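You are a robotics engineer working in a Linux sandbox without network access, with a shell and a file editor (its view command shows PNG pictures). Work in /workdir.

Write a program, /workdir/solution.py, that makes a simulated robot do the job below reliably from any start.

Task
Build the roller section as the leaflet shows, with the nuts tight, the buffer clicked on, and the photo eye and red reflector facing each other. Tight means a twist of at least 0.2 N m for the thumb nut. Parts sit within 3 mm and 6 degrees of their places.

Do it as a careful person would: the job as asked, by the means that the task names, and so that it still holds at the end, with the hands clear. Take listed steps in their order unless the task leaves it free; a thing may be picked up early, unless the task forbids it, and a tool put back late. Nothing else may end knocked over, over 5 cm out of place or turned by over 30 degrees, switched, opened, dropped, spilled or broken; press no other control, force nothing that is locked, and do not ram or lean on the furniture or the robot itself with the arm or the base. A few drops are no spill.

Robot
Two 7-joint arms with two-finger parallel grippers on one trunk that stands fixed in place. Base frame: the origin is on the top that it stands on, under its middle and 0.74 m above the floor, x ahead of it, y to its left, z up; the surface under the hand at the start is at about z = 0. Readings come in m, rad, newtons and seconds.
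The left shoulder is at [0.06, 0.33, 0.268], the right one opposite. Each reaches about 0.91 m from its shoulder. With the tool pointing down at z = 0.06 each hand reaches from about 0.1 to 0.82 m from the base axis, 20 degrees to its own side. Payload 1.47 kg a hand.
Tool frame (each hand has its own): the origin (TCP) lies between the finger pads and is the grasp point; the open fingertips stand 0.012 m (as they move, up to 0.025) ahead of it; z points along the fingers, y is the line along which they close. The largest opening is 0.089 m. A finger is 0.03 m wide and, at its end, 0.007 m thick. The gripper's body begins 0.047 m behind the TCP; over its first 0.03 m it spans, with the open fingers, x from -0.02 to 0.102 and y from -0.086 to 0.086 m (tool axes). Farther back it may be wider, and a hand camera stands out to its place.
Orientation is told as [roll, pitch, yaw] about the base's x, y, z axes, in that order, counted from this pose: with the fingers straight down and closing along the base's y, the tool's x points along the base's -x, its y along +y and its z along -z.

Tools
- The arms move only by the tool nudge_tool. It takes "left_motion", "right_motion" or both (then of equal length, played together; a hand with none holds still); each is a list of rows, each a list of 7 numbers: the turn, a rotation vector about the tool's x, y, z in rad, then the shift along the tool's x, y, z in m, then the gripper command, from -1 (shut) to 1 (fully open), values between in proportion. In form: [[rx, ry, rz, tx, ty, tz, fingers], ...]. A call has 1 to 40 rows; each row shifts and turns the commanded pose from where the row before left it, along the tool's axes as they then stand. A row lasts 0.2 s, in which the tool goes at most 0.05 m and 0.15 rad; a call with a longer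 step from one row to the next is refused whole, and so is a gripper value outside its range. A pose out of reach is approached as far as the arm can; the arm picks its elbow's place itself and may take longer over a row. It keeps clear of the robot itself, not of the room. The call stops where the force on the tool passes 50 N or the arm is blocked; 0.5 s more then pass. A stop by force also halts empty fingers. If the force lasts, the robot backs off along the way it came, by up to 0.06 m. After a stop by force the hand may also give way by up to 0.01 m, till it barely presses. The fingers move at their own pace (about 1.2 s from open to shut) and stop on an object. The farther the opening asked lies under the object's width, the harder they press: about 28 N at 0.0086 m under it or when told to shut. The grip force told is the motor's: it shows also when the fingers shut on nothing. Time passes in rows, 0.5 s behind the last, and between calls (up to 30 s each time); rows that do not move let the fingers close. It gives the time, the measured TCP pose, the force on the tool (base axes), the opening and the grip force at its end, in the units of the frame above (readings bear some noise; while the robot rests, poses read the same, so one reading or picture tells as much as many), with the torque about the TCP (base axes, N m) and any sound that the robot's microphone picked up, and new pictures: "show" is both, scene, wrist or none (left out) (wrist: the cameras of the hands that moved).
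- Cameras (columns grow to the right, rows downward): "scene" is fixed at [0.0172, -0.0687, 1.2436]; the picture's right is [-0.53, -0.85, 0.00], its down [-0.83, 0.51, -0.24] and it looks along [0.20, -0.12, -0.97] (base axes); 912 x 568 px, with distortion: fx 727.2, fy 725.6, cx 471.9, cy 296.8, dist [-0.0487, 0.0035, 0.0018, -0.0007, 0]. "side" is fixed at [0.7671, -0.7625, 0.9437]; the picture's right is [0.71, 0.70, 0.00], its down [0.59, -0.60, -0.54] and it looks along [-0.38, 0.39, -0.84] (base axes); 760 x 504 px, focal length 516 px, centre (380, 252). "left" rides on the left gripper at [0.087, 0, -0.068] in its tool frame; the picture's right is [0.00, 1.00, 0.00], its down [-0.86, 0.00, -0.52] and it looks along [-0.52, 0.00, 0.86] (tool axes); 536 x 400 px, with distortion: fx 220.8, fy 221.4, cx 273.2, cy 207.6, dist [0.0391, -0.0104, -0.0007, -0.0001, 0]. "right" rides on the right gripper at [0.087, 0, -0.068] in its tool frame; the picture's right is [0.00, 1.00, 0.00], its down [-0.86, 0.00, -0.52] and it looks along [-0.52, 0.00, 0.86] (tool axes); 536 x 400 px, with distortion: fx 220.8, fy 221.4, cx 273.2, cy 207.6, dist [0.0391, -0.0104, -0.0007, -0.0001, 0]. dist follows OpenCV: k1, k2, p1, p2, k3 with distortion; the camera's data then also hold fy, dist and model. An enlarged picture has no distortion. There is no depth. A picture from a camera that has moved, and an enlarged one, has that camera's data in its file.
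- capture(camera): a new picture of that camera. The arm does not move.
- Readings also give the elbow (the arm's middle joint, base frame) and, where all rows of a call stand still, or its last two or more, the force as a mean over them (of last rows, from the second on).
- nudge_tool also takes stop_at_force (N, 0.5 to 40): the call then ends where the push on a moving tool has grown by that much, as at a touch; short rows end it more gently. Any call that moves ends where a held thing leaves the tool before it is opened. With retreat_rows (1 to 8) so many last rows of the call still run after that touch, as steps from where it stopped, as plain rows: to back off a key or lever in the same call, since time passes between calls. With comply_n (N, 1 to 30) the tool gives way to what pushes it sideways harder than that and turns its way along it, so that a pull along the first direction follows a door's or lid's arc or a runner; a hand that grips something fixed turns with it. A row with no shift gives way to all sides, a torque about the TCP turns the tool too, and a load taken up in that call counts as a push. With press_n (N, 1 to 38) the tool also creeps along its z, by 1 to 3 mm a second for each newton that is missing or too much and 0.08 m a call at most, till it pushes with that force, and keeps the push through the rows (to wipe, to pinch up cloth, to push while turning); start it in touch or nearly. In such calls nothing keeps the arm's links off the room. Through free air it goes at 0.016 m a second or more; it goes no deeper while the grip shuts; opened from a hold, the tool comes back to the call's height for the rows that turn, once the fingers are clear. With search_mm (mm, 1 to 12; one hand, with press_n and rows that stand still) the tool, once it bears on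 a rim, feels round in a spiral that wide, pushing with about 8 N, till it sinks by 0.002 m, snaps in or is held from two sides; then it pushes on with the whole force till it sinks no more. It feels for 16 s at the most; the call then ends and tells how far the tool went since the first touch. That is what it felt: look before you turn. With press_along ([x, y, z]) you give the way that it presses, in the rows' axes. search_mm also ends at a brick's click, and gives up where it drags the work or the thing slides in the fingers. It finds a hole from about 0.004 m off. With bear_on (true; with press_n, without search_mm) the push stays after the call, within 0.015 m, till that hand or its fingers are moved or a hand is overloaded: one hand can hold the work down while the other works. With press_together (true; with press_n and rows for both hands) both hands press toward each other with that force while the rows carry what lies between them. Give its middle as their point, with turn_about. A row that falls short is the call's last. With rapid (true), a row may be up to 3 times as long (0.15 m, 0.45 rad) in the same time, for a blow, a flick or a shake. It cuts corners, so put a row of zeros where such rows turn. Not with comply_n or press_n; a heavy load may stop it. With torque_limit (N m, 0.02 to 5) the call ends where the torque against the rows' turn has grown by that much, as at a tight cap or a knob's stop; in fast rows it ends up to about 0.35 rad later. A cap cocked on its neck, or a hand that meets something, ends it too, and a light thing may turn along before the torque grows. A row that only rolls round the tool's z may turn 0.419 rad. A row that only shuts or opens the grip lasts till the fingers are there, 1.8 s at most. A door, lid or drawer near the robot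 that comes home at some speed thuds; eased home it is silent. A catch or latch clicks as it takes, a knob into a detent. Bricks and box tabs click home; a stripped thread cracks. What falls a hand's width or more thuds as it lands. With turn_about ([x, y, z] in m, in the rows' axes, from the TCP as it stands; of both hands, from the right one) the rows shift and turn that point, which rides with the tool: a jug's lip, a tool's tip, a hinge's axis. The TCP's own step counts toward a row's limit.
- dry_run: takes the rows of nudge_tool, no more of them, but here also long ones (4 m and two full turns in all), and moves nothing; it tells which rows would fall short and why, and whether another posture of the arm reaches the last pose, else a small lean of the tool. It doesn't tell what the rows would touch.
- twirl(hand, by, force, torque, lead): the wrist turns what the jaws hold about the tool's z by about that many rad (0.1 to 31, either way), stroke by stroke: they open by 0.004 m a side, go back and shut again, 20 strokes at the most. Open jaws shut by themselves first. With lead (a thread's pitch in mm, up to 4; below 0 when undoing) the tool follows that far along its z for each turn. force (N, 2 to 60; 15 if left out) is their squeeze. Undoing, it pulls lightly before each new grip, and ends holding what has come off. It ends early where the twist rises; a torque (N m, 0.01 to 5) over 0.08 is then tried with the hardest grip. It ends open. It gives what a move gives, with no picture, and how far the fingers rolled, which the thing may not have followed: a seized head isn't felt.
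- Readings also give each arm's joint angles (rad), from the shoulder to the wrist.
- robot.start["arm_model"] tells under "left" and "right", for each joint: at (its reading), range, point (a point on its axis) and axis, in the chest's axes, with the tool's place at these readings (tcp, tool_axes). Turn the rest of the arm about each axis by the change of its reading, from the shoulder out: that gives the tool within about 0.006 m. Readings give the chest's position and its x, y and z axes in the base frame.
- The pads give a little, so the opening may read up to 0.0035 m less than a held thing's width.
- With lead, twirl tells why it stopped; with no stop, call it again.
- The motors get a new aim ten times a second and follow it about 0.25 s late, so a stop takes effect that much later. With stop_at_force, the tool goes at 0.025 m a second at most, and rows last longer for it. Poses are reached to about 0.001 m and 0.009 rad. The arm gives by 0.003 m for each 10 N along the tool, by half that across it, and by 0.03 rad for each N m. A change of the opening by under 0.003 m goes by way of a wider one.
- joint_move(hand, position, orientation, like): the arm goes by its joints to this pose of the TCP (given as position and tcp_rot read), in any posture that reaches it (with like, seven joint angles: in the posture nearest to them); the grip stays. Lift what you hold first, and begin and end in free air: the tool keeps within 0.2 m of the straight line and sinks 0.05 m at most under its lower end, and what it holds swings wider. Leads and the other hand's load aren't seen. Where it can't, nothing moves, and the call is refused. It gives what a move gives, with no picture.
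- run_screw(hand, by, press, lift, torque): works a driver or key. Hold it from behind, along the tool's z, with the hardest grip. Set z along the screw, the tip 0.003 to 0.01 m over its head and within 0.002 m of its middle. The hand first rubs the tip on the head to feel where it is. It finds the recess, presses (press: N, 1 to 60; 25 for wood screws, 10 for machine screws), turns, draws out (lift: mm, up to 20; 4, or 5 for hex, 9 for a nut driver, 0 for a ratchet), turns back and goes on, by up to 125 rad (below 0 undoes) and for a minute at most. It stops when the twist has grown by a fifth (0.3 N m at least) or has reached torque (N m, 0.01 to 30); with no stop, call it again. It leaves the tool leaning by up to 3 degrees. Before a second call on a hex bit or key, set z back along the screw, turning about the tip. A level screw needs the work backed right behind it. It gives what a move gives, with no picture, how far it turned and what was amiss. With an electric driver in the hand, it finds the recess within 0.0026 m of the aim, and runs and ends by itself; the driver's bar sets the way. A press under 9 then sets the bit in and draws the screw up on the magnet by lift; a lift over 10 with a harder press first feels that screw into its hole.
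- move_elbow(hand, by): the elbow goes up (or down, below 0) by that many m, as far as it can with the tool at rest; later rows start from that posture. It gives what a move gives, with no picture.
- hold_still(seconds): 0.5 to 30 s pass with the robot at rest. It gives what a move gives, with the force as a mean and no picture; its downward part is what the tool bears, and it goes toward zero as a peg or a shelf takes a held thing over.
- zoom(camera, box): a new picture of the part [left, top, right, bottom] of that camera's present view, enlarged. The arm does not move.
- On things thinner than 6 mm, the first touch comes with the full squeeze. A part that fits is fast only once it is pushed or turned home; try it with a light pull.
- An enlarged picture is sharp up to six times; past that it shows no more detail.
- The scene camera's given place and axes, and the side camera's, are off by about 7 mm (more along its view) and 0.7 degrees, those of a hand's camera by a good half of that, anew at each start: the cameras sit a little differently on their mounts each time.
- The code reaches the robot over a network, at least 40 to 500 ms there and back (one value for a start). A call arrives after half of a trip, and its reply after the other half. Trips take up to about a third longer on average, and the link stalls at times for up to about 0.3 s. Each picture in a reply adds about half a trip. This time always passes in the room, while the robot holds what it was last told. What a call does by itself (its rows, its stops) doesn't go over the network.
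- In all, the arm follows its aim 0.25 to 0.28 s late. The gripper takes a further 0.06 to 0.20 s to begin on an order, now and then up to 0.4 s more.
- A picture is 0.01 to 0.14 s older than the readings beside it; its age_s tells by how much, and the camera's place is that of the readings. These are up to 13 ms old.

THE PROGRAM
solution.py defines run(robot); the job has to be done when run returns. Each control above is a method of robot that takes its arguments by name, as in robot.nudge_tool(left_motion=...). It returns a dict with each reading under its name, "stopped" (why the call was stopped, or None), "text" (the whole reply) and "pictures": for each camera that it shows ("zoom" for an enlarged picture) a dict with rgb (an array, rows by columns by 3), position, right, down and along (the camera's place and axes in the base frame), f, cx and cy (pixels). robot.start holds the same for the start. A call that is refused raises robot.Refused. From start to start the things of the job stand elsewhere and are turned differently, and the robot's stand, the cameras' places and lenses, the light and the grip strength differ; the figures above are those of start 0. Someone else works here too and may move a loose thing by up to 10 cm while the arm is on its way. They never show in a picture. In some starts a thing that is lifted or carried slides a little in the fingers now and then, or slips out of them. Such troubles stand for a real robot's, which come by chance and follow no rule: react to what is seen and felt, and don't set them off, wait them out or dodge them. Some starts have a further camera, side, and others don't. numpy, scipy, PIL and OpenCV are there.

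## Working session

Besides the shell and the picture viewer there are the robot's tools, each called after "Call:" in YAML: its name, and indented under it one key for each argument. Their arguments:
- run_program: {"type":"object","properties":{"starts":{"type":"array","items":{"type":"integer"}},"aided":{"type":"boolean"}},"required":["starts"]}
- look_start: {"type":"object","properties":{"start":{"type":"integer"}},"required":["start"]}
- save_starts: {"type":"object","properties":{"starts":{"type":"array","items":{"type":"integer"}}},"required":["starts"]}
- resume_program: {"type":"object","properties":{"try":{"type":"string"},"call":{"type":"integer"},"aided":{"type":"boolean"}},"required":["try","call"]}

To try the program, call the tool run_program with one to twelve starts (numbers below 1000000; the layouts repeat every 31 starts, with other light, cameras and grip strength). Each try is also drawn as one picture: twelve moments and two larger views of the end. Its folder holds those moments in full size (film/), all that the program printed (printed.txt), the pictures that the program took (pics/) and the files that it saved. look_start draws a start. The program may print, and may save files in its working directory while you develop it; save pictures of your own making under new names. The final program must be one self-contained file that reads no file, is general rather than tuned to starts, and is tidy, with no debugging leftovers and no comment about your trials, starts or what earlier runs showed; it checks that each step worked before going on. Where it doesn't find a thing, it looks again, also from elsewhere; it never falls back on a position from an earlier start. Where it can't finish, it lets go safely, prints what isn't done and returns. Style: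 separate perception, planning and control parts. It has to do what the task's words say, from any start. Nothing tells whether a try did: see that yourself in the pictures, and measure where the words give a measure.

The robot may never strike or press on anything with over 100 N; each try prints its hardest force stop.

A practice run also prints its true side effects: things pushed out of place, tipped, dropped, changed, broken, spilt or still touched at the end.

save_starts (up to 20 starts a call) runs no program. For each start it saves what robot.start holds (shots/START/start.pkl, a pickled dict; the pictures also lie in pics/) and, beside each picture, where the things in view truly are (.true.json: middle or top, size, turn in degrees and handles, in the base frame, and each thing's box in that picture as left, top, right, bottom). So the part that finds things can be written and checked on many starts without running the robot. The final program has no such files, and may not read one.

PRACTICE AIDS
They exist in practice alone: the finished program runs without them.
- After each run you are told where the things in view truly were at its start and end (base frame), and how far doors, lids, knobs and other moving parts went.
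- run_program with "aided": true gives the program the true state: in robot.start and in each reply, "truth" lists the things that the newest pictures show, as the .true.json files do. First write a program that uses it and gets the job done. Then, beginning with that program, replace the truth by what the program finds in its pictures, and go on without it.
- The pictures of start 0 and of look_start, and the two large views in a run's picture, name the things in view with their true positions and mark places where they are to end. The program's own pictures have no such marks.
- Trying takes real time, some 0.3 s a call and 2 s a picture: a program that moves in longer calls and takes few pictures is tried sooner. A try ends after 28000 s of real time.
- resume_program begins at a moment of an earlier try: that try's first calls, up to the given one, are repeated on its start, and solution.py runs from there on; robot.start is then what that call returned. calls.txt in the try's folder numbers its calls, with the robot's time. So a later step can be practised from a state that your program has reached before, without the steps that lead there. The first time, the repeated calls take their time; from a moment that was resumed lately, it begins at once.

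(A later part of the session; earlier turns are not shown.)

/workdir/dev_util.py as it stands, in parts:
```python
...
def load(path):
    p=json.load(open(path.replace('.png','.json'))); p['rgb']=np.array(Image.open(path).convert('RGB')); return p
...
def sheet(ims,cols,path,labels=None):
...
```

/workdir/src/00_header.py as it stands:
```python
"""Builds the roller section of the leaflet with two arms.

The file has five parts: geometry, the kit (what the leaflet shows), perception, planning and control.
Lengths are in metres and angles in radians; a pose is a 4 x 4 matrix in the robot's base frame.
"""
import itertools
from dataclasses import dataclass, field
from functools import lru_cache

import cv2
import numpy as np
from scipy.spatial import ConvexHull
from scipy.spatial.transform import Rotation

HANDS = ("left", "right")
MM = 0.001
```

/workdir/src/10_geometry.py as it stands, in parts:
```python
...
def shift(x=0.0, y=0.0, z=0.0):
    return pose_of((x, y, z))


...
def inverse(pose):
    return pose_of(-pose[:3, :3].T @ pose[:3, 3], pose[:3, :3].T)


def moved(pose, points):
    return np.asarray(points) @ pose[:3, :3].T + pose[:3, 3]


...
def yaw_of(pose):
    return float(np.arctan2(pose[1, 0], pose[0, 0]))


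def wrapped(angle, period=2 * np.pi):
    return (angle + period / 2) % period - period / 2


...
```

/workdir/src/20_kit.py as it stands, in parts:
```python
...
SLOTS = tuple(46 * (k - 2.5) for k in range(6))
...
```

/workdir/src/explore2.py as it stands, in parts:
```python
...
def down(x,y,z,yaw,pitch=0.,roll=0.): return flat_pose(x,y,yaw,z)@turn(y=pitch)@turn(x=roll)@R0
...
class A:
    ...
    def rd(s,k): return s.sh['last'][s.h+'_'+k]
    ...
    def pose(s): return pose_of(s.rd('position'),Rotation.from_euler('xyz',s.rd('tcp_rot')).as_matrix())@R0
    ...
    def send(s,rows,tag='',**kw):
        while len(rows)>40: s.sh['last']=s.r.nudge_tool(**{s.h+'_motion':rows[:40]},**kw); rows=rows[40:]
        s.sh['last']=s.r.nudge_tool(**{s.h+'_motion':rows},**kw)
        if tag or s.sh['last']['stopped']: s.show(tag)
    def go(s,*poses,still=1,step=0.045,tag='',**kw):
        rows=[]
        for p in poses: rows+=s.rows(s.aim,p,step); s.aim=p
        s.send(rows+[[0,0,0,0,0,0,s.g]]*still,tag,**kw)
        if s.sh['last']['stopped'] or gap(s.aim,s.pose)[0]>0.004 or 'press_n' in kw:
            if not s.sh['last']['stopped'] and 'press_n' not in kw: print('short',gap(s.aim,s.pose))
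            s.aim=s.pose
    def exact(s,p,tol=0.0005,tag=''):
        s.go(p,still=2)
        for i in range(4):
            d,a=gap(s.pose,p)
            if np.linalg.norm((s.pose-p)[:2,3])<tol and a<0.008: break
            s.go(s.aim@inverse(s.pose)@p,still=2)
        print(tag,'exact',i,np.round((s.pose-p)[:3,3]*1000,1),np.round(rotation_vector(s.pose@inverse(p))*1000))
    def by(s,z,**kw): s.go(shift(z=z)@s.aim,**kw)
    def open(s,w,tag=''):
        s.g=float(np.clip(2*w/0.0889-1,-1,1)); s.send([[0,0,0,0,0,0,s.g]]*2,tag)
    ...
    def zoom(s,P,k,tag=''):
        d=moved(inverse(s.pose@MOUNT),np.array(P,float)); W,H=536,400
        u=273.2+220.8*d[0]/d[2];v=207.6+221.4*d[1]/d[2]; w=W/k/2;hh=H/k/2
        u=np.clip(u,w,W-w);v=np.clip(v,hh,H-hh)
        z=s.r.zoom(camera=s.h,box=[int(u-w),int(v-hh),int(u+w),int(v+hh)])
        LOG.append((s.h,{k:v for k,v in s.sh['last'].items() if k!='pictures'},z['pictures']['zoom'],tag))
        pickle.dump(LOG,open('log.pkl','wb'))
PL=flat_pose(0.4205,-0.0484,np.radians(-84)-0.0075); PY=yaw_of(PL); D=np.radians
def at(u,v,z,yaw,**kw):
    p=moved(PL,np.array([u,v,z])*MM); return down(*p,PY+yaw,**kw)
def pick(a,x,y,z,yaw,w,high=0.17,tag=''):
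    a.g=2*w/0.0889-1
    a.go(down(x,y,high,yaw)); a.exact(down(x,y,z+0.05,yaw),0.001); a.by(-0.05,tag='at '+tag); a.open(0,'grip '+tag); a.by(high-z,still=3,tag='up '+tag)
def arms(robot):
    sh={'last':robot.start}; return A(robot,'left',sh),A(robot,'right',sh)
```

Call:
run_program:
  starts: [5]

```text
start 5: the program ran to its end; ended at 205 s after 124 calls; force stops 0; side effects: none; picture: runs/008_start5/film.png
truly, at the start (base frame, m): conveyor bed plate middle [0.421, -0.048, 0.046], turned -84.0 degrees; slotted side rail middle [0.388, -0.289, 0.018], turned 3.0 degrees; guide bar middle [0.365, -0.399, 0.009], turned -2.0 degrees; slotted side rail middle [0.358, -0.348, 0.018], turned -3.0 degrees; guide bar middle [0.548, -0.479, 0.009], turned -8.0 degrees; steel roller middle [0.202, 0.272, 0.022], turned -88.0 degrees; steel roller middle [0.295, 0.274, 0.022], turned -88.0 degrees; steel roller middle [0.645, 0.364, 0.016], turned -9.0 degrees; red rubber roller middle [0.308, 0.481, 0.016], turned -178.0 degrees; steel roller middle [0.249, 0.273, 0.022], turned -88.0 degrees; red rubber roller middle [0.388, 0.277, 0.022], turned -88.0 degrees; end stop middle [0.247, 0.414, 0.031], turned -86.0 degrees; post sleeve middle [0.247, -0.035, 0.028], turned 22.0 degrees; post sleeve middle [0.133, -0.121, 0.028], turned -32.0 degrees; photo eye middle [0.096, 0.033, 0.011], turned -25.0 degrees; reflector middle [0.091, 0.222, 0.011], turned -165.0 degrees
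truly, at the end (base frame, m): conveyor bed plate middle [0.421, -0.048, 0.046], turned -84.0 degrees; slotted side rail middle [0.488, -0.025, 0.028], turned -84.0 degrees; guide bar middle [0.365, -0.399, 0.009], turned -2.0 degrees; slotted side rail middle [0.349, -0.039, 0.028], turned -84.0 degrees; guide bar middle [0.548, -0.479, 0.009], turned -8.0 degrees; steel roller middle [0.202, 0.272, 0.022], turned -88.0 degrees; steel roller middle [0.416, -0.009, 0.038], turned -174.0 degrees; steel roller middle [0.426, -0.1, 0.038], turned 6.0 degrees; red rubber roller middle [0.431, -0.146, 0.038], turned -174.0 degrees; steel roller middle [0.411, 0.038, 0.038], turned -174.0 degrees; red rubber roller middle [0.42, -0.054, 0.038], turned -174.0 degrees; end stop middle [0.247, 0.414, 0.031], turned -86.0 degrees; post sleeve middle [0.247, -0.035, 0.028], turned 22.0 degrees; post sleeve middle [0.133, -0.121, 0.028], turned -32.0 degrees; photo eye middle [0.096, 0.033, 0.011], turned -25.0 degrees; reflector middle [0.091, 0.222, 0.011], turned -165.0 degrees
] op 0.0321 27.7 
up roller l t 140.0 [0.3886, 0.2785, 0.1685] [0.004, -0.002, 1.604] F [0.1, -1.1, -1.1] T [0.0, 0.02, 0.01] op 0.0321 27.9 
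 exact 3 [ 1.   0.2 -0.6] [-2.  2.  1.]
roller on l t 152.4 [0.4214, -0.0551, 0.0574] [-0.002, 0.0, 0.098] F [-1.4, 0.1, 0.6] T [0.0, -0.08, 0.04] op 0.0321 28.3 stopped in row 9 (left hand): the force on the tool changed by as much as was asked; the commanded pose now lies on the row's line, as far along as the tool got
open l t 153.7 [0.4215, -0.0552, 0.0574] [-0.002, 0.0, 0.098] F [-0.1, -1.2, -0.8] T [-0.02, 0.01, 0.01] op 0.0367 0.0 
left it l t 155.2 [0.4198, -0.0543, 0.1693] [-0.002, 0.0, 0.098] F [-0.3, -0.4, 0.1] T [-0.01, 0.03, 0.01] op 0.0367 0.1 
 exact 0 [-0.6 -0.6  1.1] [ 5. -3.  0.]
at roller l t 161.1 [0.6442, 0.3636, 0.0378] [0.005, -0.002, -0.157] F [0.6, 0.4, -0.2] T [0.02, 0.01, 0.02] op 0.0402 0.1 
grip roller l t 162.6 [0.6443, 0.3634, 0.0377] [0.005, -0.002, -0.157] F [-0.4, 0.9, -0.1] T [0.01, 0.02, 0.02] op 0.0322 27.8 
up roller l t 164.5 [0.6454, 0.3639, 0.1709] [0.004, 0.002, -0.157] F [0.0, 0.4, -2.3] T [-0.01, 0.02, -0.02] op 0.0322 27.2 
 exact 3 [ 0.4 -0.2 -0.3] [2. 4. 4.]
roller on l t 177.3 [0.426, -0.101, 0.0589] [0.002, -0.002, 0.101] F [-0.1, 1.4, -1.8] T [0.0, 0.04, 0.06] op 0.0316 28.1 stopped in row 9 (left hand): the force on the tool changed by as much as was asked; the commanded pose now lies on the row's line, as far along as the tool got
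open l t 178.7 [0.426, -0.1013, 0.0591] [0.002, -0.002, 0.101] F [0.1, -1.8, 0.2] T [0.0, -0.01, 0.02] op 0.0369 0.1 
left it l t 180.2 [0.4265, -0.1019, 0.1679] [0.002, -0.002, 0.101] F [0.4, -0.2, 0.0] T [-0.02, 0.05, 0.02] op 0.037 0.1 
 exact 1 [ 0.   0.6 -0.7] [ 1.  0. -5.]
at roller l t 188.1 [0.3069, 0.4794, 0.0349] [0.002, 0.002, 0.031] F [0.3, -0.5, -0.5] T [-0.02, -0.02, -0.01] op 0.0401 0.0 
grip roller l t 189.8 [0.307, 0.4795, 0.035] [0.002, 0.0, 0.031] F [0.2, 0.3, 0.3] T [0.02, -0.01, -0.03] op 0.0321 27.7 
up roller l t 191.6 [0.31, 0.4802, 0.1676] [0.002, 0.0, 0.031] F [0.3, -1.0, -1.3] T [0.01, -0.03, 0.0] op 0.0321 27.9 
 exact 1 [ 0.2 -0.4 -0.1] [ 0. -5. -1.]
roller on l t 201.5 [0.4297, -0.1468, 0.0571] [0.0, -0.002, 0.096] F [0.0, -0.8, 1.7] T [-0.07, 0.06, 0.01] op 0.0318 27.9 
open l t 202.8 [0.4296, -0.1471, 0.0555] [-0.002, -0.002, 0.096] F [0.7, -1.7, -0.2] T [-0.02, -0.01, 0.03] op 0.0364 0.1 
left it l t 204.3 [0.4301, -0.1462, 0.1643] [0.0, -0.002, 0.096] F [0.6, 0.4, -1.2] T [-0.04, 0.0, 0.01] op 0.0369 0.1
```

```bash
cd /workdir && cut -c1-200 runs/008_start5/printed.txt | head -42
```

```text
 exact 1 [-0.5  0.7 -0.9] [ 0. -5.  6.]
at rail r t 8.3 [0.387, -0.2884, 0.0305] [-0.002, -0.003, 0.058] F [-0.5, 0.5, 0.6] T [-0.02, -0.02, 0.02] op 0.0361 0.0 
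grip rail r t 10.0 [0.3869, -0.2872, 0.0307] [-0.002, -0.005, 0.058] F [0.5, -0.4, -0.4] T [0.0, -0.05, 0.03] op 0.0159 28.0 
up rail r t 12.1 [0.3872, -0.2857, 0.1669] [0.0, -0.005, 0.058] F [0.2, -0.8, -0.9] T [0.01, 0.02, 0.02] op 0.0159 27.6 
 exact 3 [ 0.2  0.3 -0.1] [-3.  1.  8.]
rail on r t 23.9 [0.4885, -0.025, 0.0991] [-0.002, 0.0, -1.466] F [-0.3, -0.3, 1.1] T [0.11, 0.0, 0.02] op 0.0159 28.5 stopped in row 7 (right hand): the force on the tool changed by as much as was as
rail down r t 25.1 [0.4888, -0.0245, 0.0981] [-0.002, -0.005, -1.466] F [1.1, 1.4, -2.0] T [0.0, 0.04, -0.06] op 0.0159 28.1 stopped in row 1 (right hand): the force on the tool changed by as much as 
open r t 26.6 [0.4886, -0.0244, 0.0992] [-0.002, -0.005, -1.466] F [0.1, 0.0, 0.4] T [0.04, -0.02, 0.0] op 0.0353 0.1 
 exact 1 [ 0.2 -0.3  0.6] [-2. -2.  0.]
at rail r t 35.2 [0.3568, -0.3476, 0.033] [-0.002, -0.002, -0.052] F [-0.5, -0.2, -0.2] T [-0.02, 0.01, -0.01] op 0.0353 0.1 
grip rail r t 36.9 [0.3567, -0.3476, 0.0331] [-0.002, -0.002, -0.052] F [-0.2, 0.8, 0.0] T [0.01, -0.15, -0.04] op 0.0161 27.8 
up rail r t 38.9 [0.3573, -0.3481, 0.1719] [-0.002, -0.002, -0.052] F [0.3, -0.1, -2.1] T [0.0, 0.0, 0.0] op 0.0161 28.2 
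 exact 2 [-0.  -0.1 -0.3] [-5. -0.  6.]
rail on r t 48.0 [0.3494, -0.038, 0.1063] [0.002, 0.0, -1.468] F [-2.0, 2.5, -1.2] T [0.15, 0.01, -0.03] op 0.0161 28.4 stopped in row 5 (right hand): the force on the tool changed by as much as was a
rail down r t 49.6 [0.3497, -0.0379, 0.095] [0.0, -0.002, -1.471] F [-1.1, 3.1, 0.4] T [-0.08, -0.02, -0.04] op 0.0161 28.0 stopped in row 2 (right hand): the force on the tool changed by as much as w
open r t 51.1 [0.3499, -0.0389, 0.0951] [0.0, -0.002, -1.471] F [0.0, 0.7, 0.1] T [0.0, -0.02, 0.02] op 0.0365 0.1 
short (0.037144178547923186, 0.17593502141980116)
 exact 2 [-0.1 -0.9 -0.1] [ 2. -2. -4.]
at roller l t 63.9 [0.2038, 0.2705, 0.0769] [0.009, -0.002, 1.602] F [0.4, 0.9, -0.1] T [-0.01, -0.05, 0.04] op 0.0405 0.0 
short (0.03367193607573105, 0.01099215099405719)
grip roller l t 65.5 [0.2037, 0.2704, 0.0769] [0.007, -0.002, 1.602] F [-1.3, 0.0, -0.7] T [0.02, 0.02, 0.01] op 0.0001 20.3 
up roller l t 67.4 [0.2021, 0.2714, 0.2064] [0.007, -0.002, 1.602] F [0.6, -0.5, -0.7] T [-0.02, -0.01, -0.01] op 0.0001 20.8 
 exact 1 [-0.  -0.5 -0.9] [-0.  3.  2.]
roller on l t 75.9 [0.4088, 0.0805, 0.0543] [0.0, 0.003, 0.099] F [0.4, -0.3, 0.0] T [0.02, 0.0, -0.01] op 0.0001 20.2 
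open l t 77.6 [0.4088, 0.0805, 0.0543] [0.0, 0.003, 0.099] F [-0.1, -0.5, -0.2] T [0.02, -0.01, -0.02] op 0.0368 0.1 
left it l t 79.1 [0.4076, 0.0789, 0.1628] [-0.002, 0.002, 0.098] F [0.2, 0.4, -0.6] T [-0.03, 0.02, 0.03] op 0.0368 0.0 
 exact 1 [ 0.6  0.7 -0.6] [ 0. -5.  1.]
at roller l t 86.2 [0.2481, 0.2739, 0.0414] [-0.002, -0.002, 1.606] F [0.3, 0.2, 3.4] T [-0.03, 0.0, 0.01] op 0.0398 0.0 
grip roller l t 87.9 [0.248, 0.2737, 0.0404] [-0.002, -0.002, 1.606] F [0.5, 0.4, 0.4] T [0.01, -0.05, 0.0] op 0.0319 27.9 
up roller l t 89.7 [0.2466, 0.2737, 0.1692] [-0.002, -0.002, 1.606] F [0.7, 0.5, -2.0] T [0.0, 0.03, -0.01] op 0.0319 28.0 
 exact 3 [0.8 0.5 0.1] [1. 6. 3.]
roller on l t 102.1 [0.4124, 0.0367, 0.057] [0.0, 0.0, 0.1] F [0.5, 0.5, 0.6] T [0.07, -0.13, -0.02] op 0.0319 27.6 
open l t 103.4 [0.4124, 0.0366, 0.0558] [0.0, 0.0, 0.1] F [-0.5, -0.1, -0.1] T [0.0, -0.01, 0.01] op 0.0367 0.2 
left it l t 104.8 [0.4099, 0.0363, 0.1679] [0.0, 0.0, 0.098] F [-0.2, 0.8, 0.2] T [-0.02, 0.01, 0.02] op 0.0367 0.2 
short (0.004035840735170309, 0.0073472089236894635)
 exact 1 [ 0.8 -0.5 -0.5] [ 2.  2. -2.]
at roller l t 112.0 [0.2939, 0.2743, 0.0411] [0.002, -0.002, 1.604] F [0.3, 0.2, -0.4] T [-0.01, 0.01, 0.01] op 0.0398 0.0 
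grip roller l t 113.4 [0.2939, 0.2743, 0.0412] [0.002, -0.002, 1.604] F [1.0, -0.1, 0.5] T [0.01, 0.02, -0.02] op 0.0315 28.0 
up roller l t 115.3 [0.2976, 0.2754, 0.1681] [0.002, 0.002, 1.604] F [0.2, 0.1, -1.3] T [0.0, -0.01, -0.02] op 0.0315 28.2 
short (0.005383084352182086, 0.005253532468920738)
 exact 3 [-0.4 -0.1  0.8] [ 2.  0. -5.]
roller on l t 126.4 [0.4161, -0.0091, 0.0573] [0.002, 0.0, 0.092] F [0.1, 0.0, -0.8] T [0.0, 0.03, 0.02] op 0.0315 27.8 
```

View /workdir/runs/008_start5/film.png

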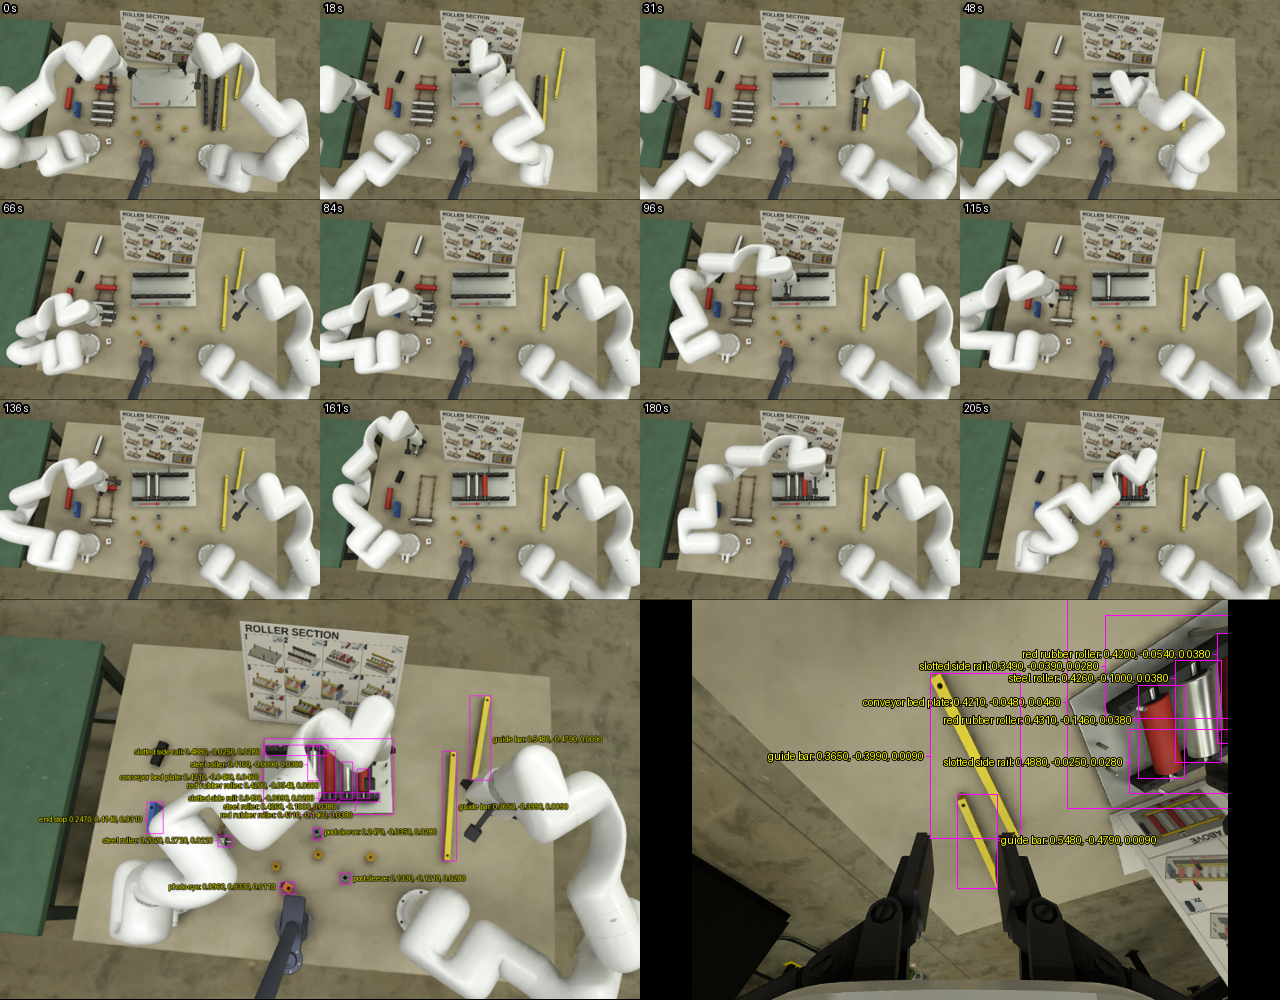

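```bash
cd /workdir && tail -3 runs/008_start5/calls.txt | cut -c1-200; cat > /tmp/t.py <<'E'
def run(robot):
    L,R=arms(robot)
    L.go(down(0.4,0.1,0.3,0.5),down(0.3,0.6,0.3,1.0))
    R.go(down(0.35,0.0,0.25,-1.0))
    pick(R,0.202,0.272,0.042,D(-88),0.040,tag='roller')
    u=SLOTS[0]
    R.go(at(-16.5+u,0,170,np.pi/2)); R.exact(at(-16.5+u,0,37+20+35,np.pi/2))
    R.by(-0.037,step=0.005,stop_at_force=10,tag='roller on'); R.open(0.037,'open'); R.by(0.11,tag='left it')
    for (x,y,yaw),v in (((0.365,-0.399,-2),70),((0.548,-0.479,-8),-70)):
        pick(R,x,y,0.033,D(yaw),0.036,tag='bar')
        R.go(at(-16.5,v,170,0)); R.exact(at(-16.5,v,116,0))
        R.zoom(moved(PL,np.array([-161.5,v,100])*MM),3,'bar hover')
        for i in range(13):
            R.by(-0.003,still=1,tag='bar %d'%i)
            if np.linalg.norm(R.rd('ft_force'))>15: break
        R.open(0.026,'open'); R.by(0.10)
    pick(R,0.1995,-0.187,0.027,D(-20),0.05,tag='nut')
    R.go(at(128.5,-70,170,np.pi/2)); R.exact(at(128.5,-70,110,np.pi/2))
    R.zoom(moved(PL,np.array([128.5,-70,80])*MM),3,'nut hover')
    R.by(-0.012,step=0.003,stop_at_force=4,tag='nut on')
    R.zoom(moved(PL,np.array([128.5,-70,80])*MM),3,'nut on')
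E
cat src/00_header.py src/10_geometry.py src/20_kit.py src/explore2.py /tmp/t.py > solution.py
```

```text
122 202.8 s nudge_tool
123 204.3 s nudge_tool
124 204.4 s zoom
```

Call:
resume_program:
  try: "008_start5"
  call: 124

```text
start 5: the program ran to its end; ended at 326 s after 76 calls; force stops 1, the hardest at 50 N; side effects: section nut is still touched; picture: runs/009_start5/film.png
truly, at the start (base frame, m): conveyor bed plate middle [0.421, -0.048, 0.046], turned -84.0 degrees; slotted side rail middle [0.388, -0.289, 0.018], turned 3.0 degrees; guide bar middle [0.365, -0.399, 0.009], turned -2.0 degrees; slotted side rail middle [0.358, -0.348, 0.018], turned -3.0 degrees; guide bar middle [0.548, -0.479, 0.009], turned -8.0 degrees; steel roller middle [0.202, 0.272, 0.022], turned -88.0 degrees; steel roller middle [0.295, 0.274, 0.022], turned -88.0 degrees; steel roller middle [0.645, 0.364, 0.016], turned -9.0 degrees; red rubber roller middle [0.308, 0.481, 0.016], turned -178.0 degrees; steel roller middle [0.249, 0.273, 0.022], turned -88.0 degrees; red rubber roller middle [0.388, 0.277, 0.022], turned -88.0 degrees; end stop middle [0.247, 0.414, 0.031], turned -86.0 degrees; post sleeve middle [0.247, -0.035, 0.028], turned 22.0 degrees; post sleeve middle [0.133, -0.121, 0.028], turned -32.0 degrees; photo eye middle [0.096, 0.033, 0.011], turned -25.0 degrees; reflector middle [0.091, 0.222, 0.011], turned -165.0 degrees
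truly, at the end (base frame, m): conveyor bed plate middle [0.421, -0.048, 0.046], turned -84.0 degrees; slotted side rail middle [0.489, -0.025, 0.028], turned -84.0 degrees; guide bar middle [0.489, -0.024, 0.055], turned -84.0 degrees; slotted side rail middle [0.349, -0.039, 0.028], turned -84.0 degrees; guide bar middle [0.349, -0.038, 0.071], turned -85.0 degrees; steel roller middle [0.409, 0.083, 0.038], turned 5.0 degrees; steel roller middle [0.415, -0.009, 0.038], turned -174.0 degrees; steel roller middle [0.635, 0.284, 0.016], turned -7.0 degrees; red rubber roller middle [0.428, -0.147, 0.038], turned -175.0 degrees; steel roller middle [0.411, 0.036, 0.038], turned -175.0 degrees; red rubber roller middle [0.42, -0.054, 0.038], turned -175.0 degrees; end stop middle [0.247, 0.414, 0.031], turned -86.0 degrees; post sleeve middle [0.247, -0.035, 0.028], turned 22.0 degrees; post sleeve middle [0.133, -0.121, 0.028], turned -32.0 degrees; photo eye middle [0.096, 0.033, 0.011], turned -25.0 degrees; reflector middle [0.091, 0.222, 0.011], turned -165.0 degrees
0.0, 0.002, -1.477] F [0.6, 0.3, -1.1] T [0.0, 0.03, 0.01] op 0.0159 28.0 stops so far: 1, the hardest at 50 N
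bar 1 r t 296.6 [0.349, -0.0384, 0.1105] [0.0, 0.002, -1.477] F [0.3, 0.2, -1.6] T [-0.01, 0.0, 0.0] op 0.0159 28.1 stops so far: 1, the hardest at 50 N
bar 2 r t 297.6 [0.3483, -0.0382, 0.1075] [0.0, 0.002, -1.475] F [-0.3, 0.9, -1.1] T [0.03, 0.02, -0.04] op 0.0159 28.1 stops so far: 1, the hardest at 50 N
bar 3 r t 298.7 [0.3484, -0.0381, 0.1051] [0.0, 0.0, -1.475] F [0.5, -1.9, -0.7] T [-0.01, -0.02, 0.04] op 0.0159 27.3 stops so far: 1, the hardest at 50 N
bar 4 r t 299.8 [0.3483, -0.0382, 0.1027] [0.0, 0.0, -1.475] F [0.3, -0.4, -1.0] T [-0.06, 0.01, 0.03] op 0.0159 28.4 stops so far: 1, the hardest at 50 N
bar 5 r t 300.9 [0.3483, -0.0382, 0.0995] [0.0, 0.002, -1.475] F [0.5, -0.7, -1.6] T [-0.05, -0.01, 0.0] op 0.0159 27.2 stops so far: 1, the hardest at 50 N
bar 6 r t 301.9 [0.3486, -0.0381, 0.0982] [0.0, 0.002, -1.477] F [-0.8, -0.4, 3.8] T [-0.06, 0.04, 0.01] op 0.0159 28.2 stops so far: 1, the hardest at 50 N
bar 7 r t 303.0 [0.3491, -0.0381, 0.0982] [0.0, 0.002, -1.477] F [-2.8, -2.7, 10.6] T [-0.13, 0.08, 0.01] op 0.0159 28.0 stops so far: 1, the hardest at 50 N
short (0.006098817544436694, 0.0062842666676692855)
bar 8 r t 304.1 [0.3492, -0.0379, 0.0981] [-0.002, 0.002, -1.477] F [-4.4, -3.1, 15.9] T [-0.13, 0.18, 0.03] op 0.0159 27.7 stops so far: 1, the hardest at 50 N
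open r t 306.1 [0.3491, -0.0379, 0.0981] [0.0, 0.002, -1.477] F [0.1, -0.2, 0.2] T [0.01, -0.04, 0.0] op 0.0262 0.0 stops so far: 1, the hardest at 50 N
short (0.005159457335805762, 0.001999999999999999)
 exact 1 [ 0.1  0.5 -0.9] [ 3.  1. -4.]
at nut r t 317.1 [0.1988, -0.185, 0.0254] [0.002, 0.002, -0.353] F [0.2, 1.0, 0.2] T [0.01, 0.01, 0.02] op 0.0502 0.0 stops so far: 1, the hardest at 50 N
grip nut r t 319.0 [0.1986, -0.1849, 0.0256] [0.004, 0.002, -0.353] F [-0.5, -0.2, 0.5] T [0.03, 0.01, -0.02] op 0.0252 28.0 stops so far: 1, the hardest at 50 N
up nut r t 321.1 [0.2001, -0.1826, 0.1686] [0.004, 0.002, -0.353] F [0.6, -0.2, -0.4] T [0.02, -0.01, 0.03] op 0.0252 27.6 stops so far: 1, the hardest at 50 N
 exact 0 [-0.1  0.3 -0.9] [-2. -0.  4.]
nut on r t 326.0 [0.3638, -0.1815, 0.1057] [-0.002, 0.0, 0.101] F [-1.1, 0.3, 0.4] T [-0.02, 0.01, -0.02] op 0.0252 27.6 stops so far: 1, the hardest at 50 N | stopped in row 4 (right hand): the force on the tool changed by as much as was asked; the commanded pose now lies on the row's line, as far along as the tool got
```

```bash
cd /workdir && cut -c1-260 runs/009_start5/printed.txt | head -42
```

```text
short (0.006142475071174503, 0.007347515175213132)
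 exact 0 [ 0.2  0.1 -0.6] [ 2.  2. -0.]
at roller r t 216.8 [0.2028, 0.2721, 0.0426] [-0.002, 0.002, -1.536] F [0.0, 0.2, 0.4] T [0.0, -0.01, 0.03] op 0.0404 0.0 stops so far: 1, the hardest at 50 N
grip roller r t 218.3 [0.2026, 0.2722, 0.0427] [-0.002, 0.002, -1.536] F [0.9, -0.3, 0.4] T [0.0, -0.01, 0.03] op 0.0317 28.6 stops so far: 1, the hardest at 50 N
up roller r t 220.2 [0.2041, 0.273, 0.1701] [-0.002, 0.002, -1.536] F [0.1, -0.1, -1.4] T [-0.01, -0.01, -0.06] op 0.0317 27.9 stops so far: 1, the hardest at 50 N
 exact 2 [0.2 0.2 0.7] [-2.  2. -5.]
roller on r t 230.0 [0.4089, 0.0829, 0.0585] [-0.002, 0.0, 0.094] F [-1.0, -3.3, 5.4] T [-0.04, 0.07, 0.04] op 0.0317 28.1 stops so far: 1, the hardest at 50 N
open r t 231.9 [0.4088, 0.0832, 0.0587] [-0.002, 0.0, 0.094] F [-0.5, 0.4, -0.1] T [0.05, 0.0, -0.01] op 0.0369 0.1 stops so far: 1, the hardest at 50 N
left it r t 233.4 [0.408, 0.0814, 0.1669] [-0.002, 0.0, 0.094] F [-0.4, 0.2, 0.6] T [0.02, 0.01, -0.02] op 0.0374 0.1 stops so far: 1, the hardest at 50 N
 exact 2 [ 0.3 -0.3 -0.5] [-4.  0.  4.]
at bar r t 241.9 [0.3652, -0.3991, 0.0344] [-0.004, 0.0, -0.031] F [-0.3, -0.6, 0.1] T [0.01, 0.0, -0.01] op 0.0361 0.1 stops so far: 1, the hardest at 50 N
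grip bar r t 243.6 [0.3651, -0.3991, 0.0344] [-0.004, 0.0, -0.031] F [-0.4, 0.0, -0.9] T [0.03, -0.02, 0.01] op 0.0159 27.7 stops so far: 1, the hardest at 50 N
up bar r t 245.7 [0.3643, -0.3991, 0.1699] [-0.004, -0.002, -0.031] F [-0.1, 0.3, -0.6] T [-0.01, -0.02, 0.03] op 0.0159 27.9 stops so far: 1, the hardest at 50 N
 exact 3 [-0.9  0.5 -0.1] [-2. -0.  6.]
bar 0 r t 256.8 [0.488, -0.0244, 0.112] [0.0, -0.002, -1.47] F [-0.1, -0.3, -0.4] T [0.02, -0.01, -0.01] op 0.0159 27.8 stops so far: 1, the hardest at 50 N
bar 1 r t 257.9 [0.4883, -0.0253, 0.1098] [0.0, -0.002, -1.47] F [0.0, -0.7, -0.7] T [-0.02, 0.02, 0.01] op 0.0159 28.2 stops so far: 1, the hardest at 50 N
bar 2 r t 259.0 [0.4885, -0.0251, 0.1065] [0.0, -0.002, -1.47] F [0.6, 0.2, -1.0] T [0.01, -0.01, 0.0] op 0.0159 27.7 stops so far: 1, the hardest at 50 N
bar 3 r t 260.0 [0.4882, -0.0252, 0.1038] [0.0, -0.002, -1.47] F [0.5, -0.3, -1.0] T [0.0, -0.01, -0.01] op 0.0159 27.6 stops so far: 1, the hardest at 50 N
bar 4 r t 261.1 [0.4879, -0.025, 0.1003] [0.002, -0.002, -1.471] F [-0.3, 0.7, -0.8] T [0.0, 0.0, -0.06] op 0.0159 27.6 stops so far: 1, the hardest at 50 N
bar 5 r t 262.2 [0.488, -0.025, 0.0966] [0.0, -0.002, -1.471] F [0.3, 1.5, -1.1] T [0.01, -0.04, -0.06] op 0.0159 28.1 stops so far: 1, the hardest at 50 N
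bar 6 r t 263.3 [0.4881, -0.0248, 0.0952] [0.001, 0.007, -1.47] F [0.4, 0.2, 1.2] T [0.29, 0.0, -0.02] op 0.0159 27.6 stops so far: 1, the hardest at 50 N
bar 7 r t 265.1 [0.4886, -0.0247, 0.0917] [0.0, -0.002, -1.47] F [0.4, -0.5, -1.5] T [0.0, 0.03, -0.04] op 0.0159 27.8 stops so far: 1, the hardest at 50 N
bar 8 r t 266.2 [0.4885, -0.0246, 0.0885] [0.0, -0.002, -1.468] F [-0.5, -0.3, -1.3] T [0.0, 0.0, 0.01] op 0.0159 27.8 stops so far: 1, the hardest at 50 N
bar 9 r t 267.3 [0.4886, -0.0247, 0.0856] [0.002, -0.001, -1.47] F [-0.6, -1.0, -0.6] T [-0.01, 0.01, -0.02] op 0.0159 28.5 stops so far: 1, the hardest at 50 N
bar 10 r t 268.3 [0.4884, -0.0246, 0.0827] [0.0, -0.001, -1.47] F [0.2, 0.7, -1.1] T [0.0, -0.01, -0.01] op 0.0159 27.7 stops so far: 1, the hardest at 50 N
bar 11 r t 269.4 [0.4887, -0.0245, 0.0805] [0.0, -0.007, -1.471] F [-1.0, -0.2, -0.1] T [-0.24, -0.02, -0.02] op 0.0159 28.1 stops so far: 1, the hardest at 50 N
bar 12 r t 270.5 [0.4892, -0.0244, 0.0803] [0.0, -0.005, -1.473] F [-2.3, -1.1, 6.4] T [-0.19, 0.04, 0.07] op 0.0159 28.1 stops so far: 1, the hardest at 50 N
short (0.0045091286782318295, 0.004096242465432401)
open r t 272.4 [0.4891, -0.0244, 0.0803] [0.0, -0.005, -1.473] F [-0.6, -0.3, -0.4] T [-0.02, 0.01, -0.01] op 0.0266 0.0 stops so far: 1, the hardest at 50 N
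short (0.004539823785126481, 0.003605550859438728)
short (0.0052924474489597344, 0.005558836664468285)
short (0.00409145450909571, 0.005232739774118506)
 exact 1 [-0.7 -0.3  0.5] [ 3. -0.  5.]
at bar r t 282.6 [0.548, -0.4803, 0.0341] [0.003, 0.002, -0.135] F [0.2, -0.4, 0.3] T [0.0, 0.01, -0.01] op 0.0363 0.1 stops so far: 1, the hardest at 50 N
grip bar r t 284.2 [0.5483, -0.4802, 0.0343] [0.003, 0.0, -0.133] F [0.3, 0.0, 0.6] T [-0.02, -0.03, 0.01] op 0.0159 28.1 stops so far: 1, the hardest at 50 N
up bar r t 286.3 [0.5477, -0.4804, 0.1714] [0.003, 0.0, -0.134] F [-0.8, -0.6, -0.9] T [-0.02, 0.0, 0.01] op 0.0159 27.7 stops so far: 1, the hardest at 50 N
short (0.00473476937291036, 0.005665522840616003)
 exact 2 [-0.3  0.2  0.5] [ 2.  0. -1.]
bar 0 r t 295.5 [0.349, -0.0386, 0.1136] [0.0, 0.002, -1.477] F [0.6, 0.3, -1.1] T [0.0, 0.03, 0.01] op 0.0159 28.0 stops so far: 1, the hardest at 50 N
bar 1 r t 296.6 [0.349, -0.0384, 0.1105] [0.0, 0.002, -1.477] F [0.3, 0.2, -1.6] T [-0.01, 0.0, 0.0] op 0.0159 28.1 stops so far: 1, the hardest at 50 N
bar 2 r t 297.6 [0.3483, -0.0382, 0.1075] [0.0, 0.002, -1.475] F [-0.3, 0.9, -1.1] T [0.03, 0.02, -0.04] op 0.0159 28.1 stops so far: 1, the hardest at 50 N
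bar 3 r t 298.7 [0.3484, -0.0381, 0.1051] [0.0, 0.0, -1.475] F [0.5, -1.9, -0.7] T [-0.01, -0.02, 0.04] op 0.0159 27.3 stops so far: 1, the hardest at 50 N
```

View /workdir/runs/009_start5/film.png

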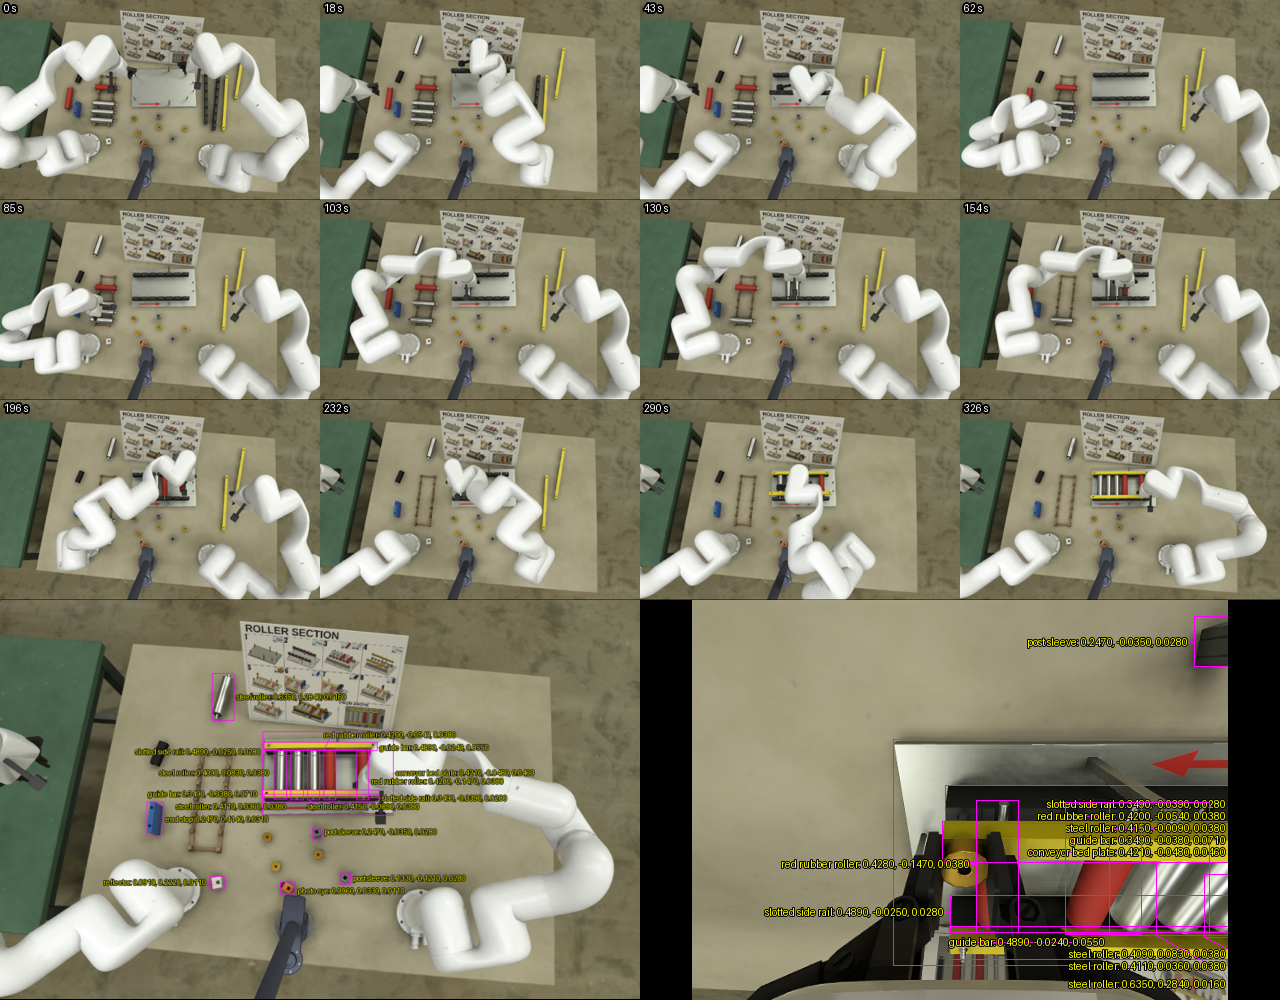

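```bash
cd /workdir && grep -n -i "force\|stop" runs/009_start5/calls.txt | head; ls runs/009_start5/pics runs/009_start5/film; cat > /tmp/s.py <<'E'
import pickle,sys
from dev_util import sheet
ims=[];lab=[]
for r in sys.argv[1:]:
    for e in pickle.load(open(f'runs/{r}/log.pkl','rb')): ims.append(e[2]['rgb']);lab.append(e[3])
sheet(ims[-12:],3,'pics/s.png',lab[-12:])
E
./py /tmp/s.py 008_start5 009_start5
```

```text
runs/009_start5/film:
00_0s.png
01_18s.png
02_43s.png
03_62s.png
04_85s.png
05_103s.png
06_130s.png
07_154s.png
08_196s.png
09_232s.png
10_290s.png
11_326s.png

runs/009_start5/pics:
153_zoom.json
153_zoom.png
185_zoom.json
185_zoom.png
214_zoom.json
214_zoom.png
236_zoom.json
236_zoom.png
238_zoom.json
238_zoom.png
```

View /workdir/pics/s.png

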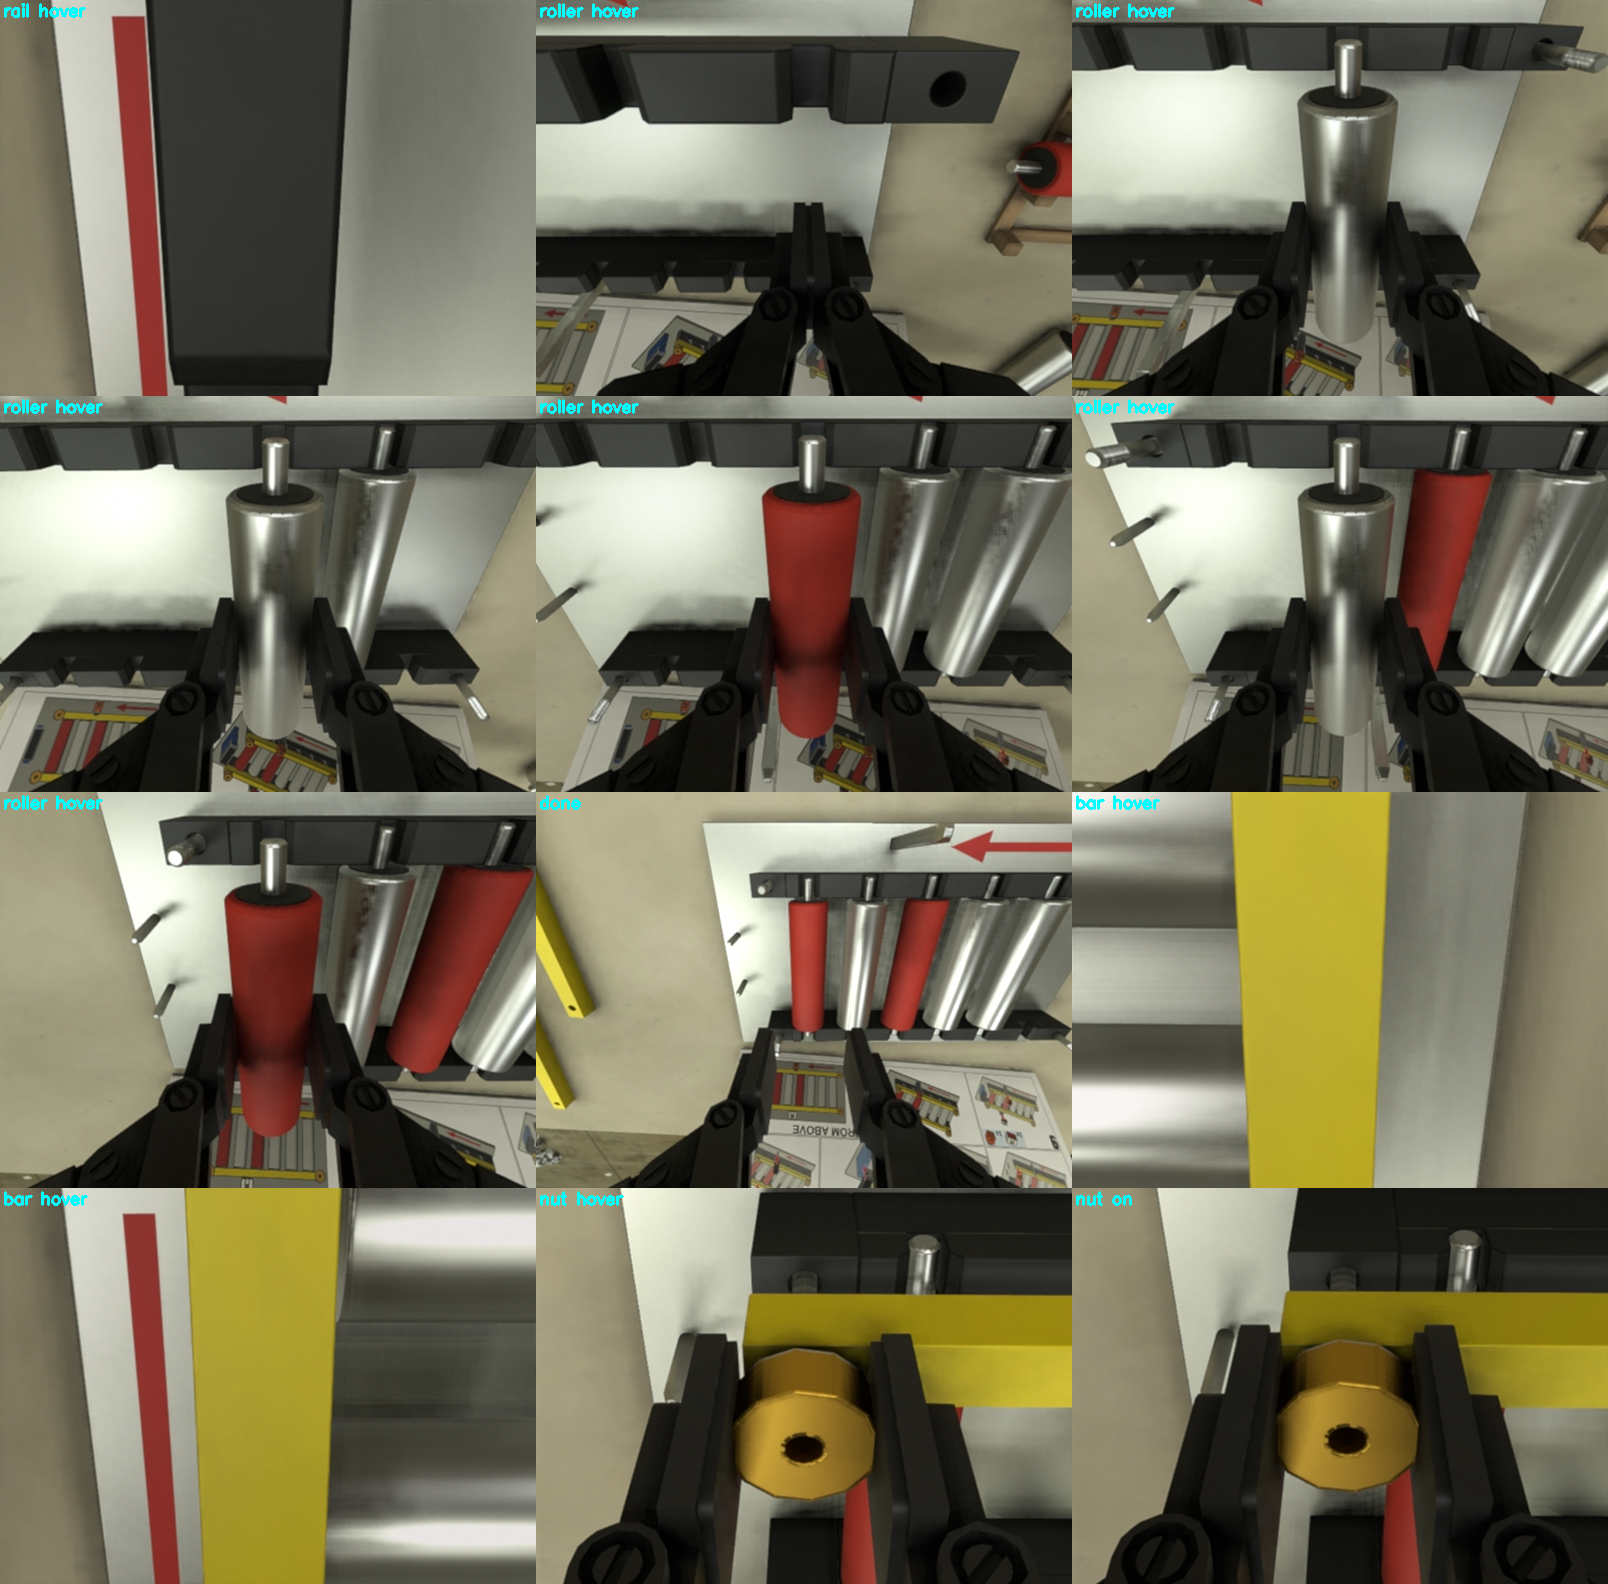

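```bash
cd /workdir && cat > /tmp/t.py <<'E'
def run(robot):
    L,R=arms(robot)
    L.go(down(0.25,0.5,0.3,0.5))
    pick(R,0.388,-0.289,0.032,D(3),0.036,tag='rail')
    v=-70
    R.go(at(-16.5,v,170,0))
    def brief(tag):
        p=inverse(PL)@R.pose; l=R.sh['last']
        extra=[x for x in l['text'].split('\n') if not x.startswith(('left','right','chest','t:','stops so'))]
        print('  ',tag,'t',l['t'],np.round(p[:3,3]*1000-[-16.5,v,0],1),'yaw',round(wrapped(yaw_of(p)-np.pi)*1000),'F',np.round(PL[:3,:3].T@R.rd('ft_force')),'T',np.round(PL[:3,:3].T@R.rd('torque'),2),'|'.join(extra)[:150])
    for k,(du,dv,dy) in enumerate([(0,0,0),(1,0,0),(-1,0,0),(0,1,0),(0,-1,0),(2,0,0),(-2,0,0),(0,2,0),(0,0,0.012),(3,0,0),(0,-3,0)]):
        print('TRY',du,dv,dy)
        R.exact(at(-16.5+du,v+dv,114,dy))
        R.go(at(-16.5+du,v+dv,70,dy),step=0.01,stop_at_force=8); brief('down')
        for j in range(3):
            if R.pose[2,3]<0.08: break
            R.sh['last']=robot.nudge_tool(right_motion=[[0,0,0,0,0,0,-1]]*2,press_n=8,search_mm=4); R.aim=R.pose; brief('search')
            if R.pose[2,3]<0.08: break
            R.go(shift(z=0.07-R.aim[2,3])@R.aim,step=0.01,stop_at_force=8); brief('down')
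        if R.pose[2,3]<0.08:
            R.go(shift(z=0.039-R.aim[2,3])@R.aim,step=0.02,stop_at_force=8); brief('bottom')
            R.open(0.03); R.exact(at(-16.5,v,42,0)); R.open(0); brief('regrasp')
        R.go(shift(z=0.118-R.aim[2,3])@R.aim,step=0.01); brief('up')
E
cat src/00_header.py src/10_geometry.py src/20_kit.py src/explore2.py /tmp/t.py | sed "s/if tag or s.sh\['last'\]\['stopped'\]: s.show(tag)/if tag: s.show(tag)/" > solution.py
```

```text
(no output)
```

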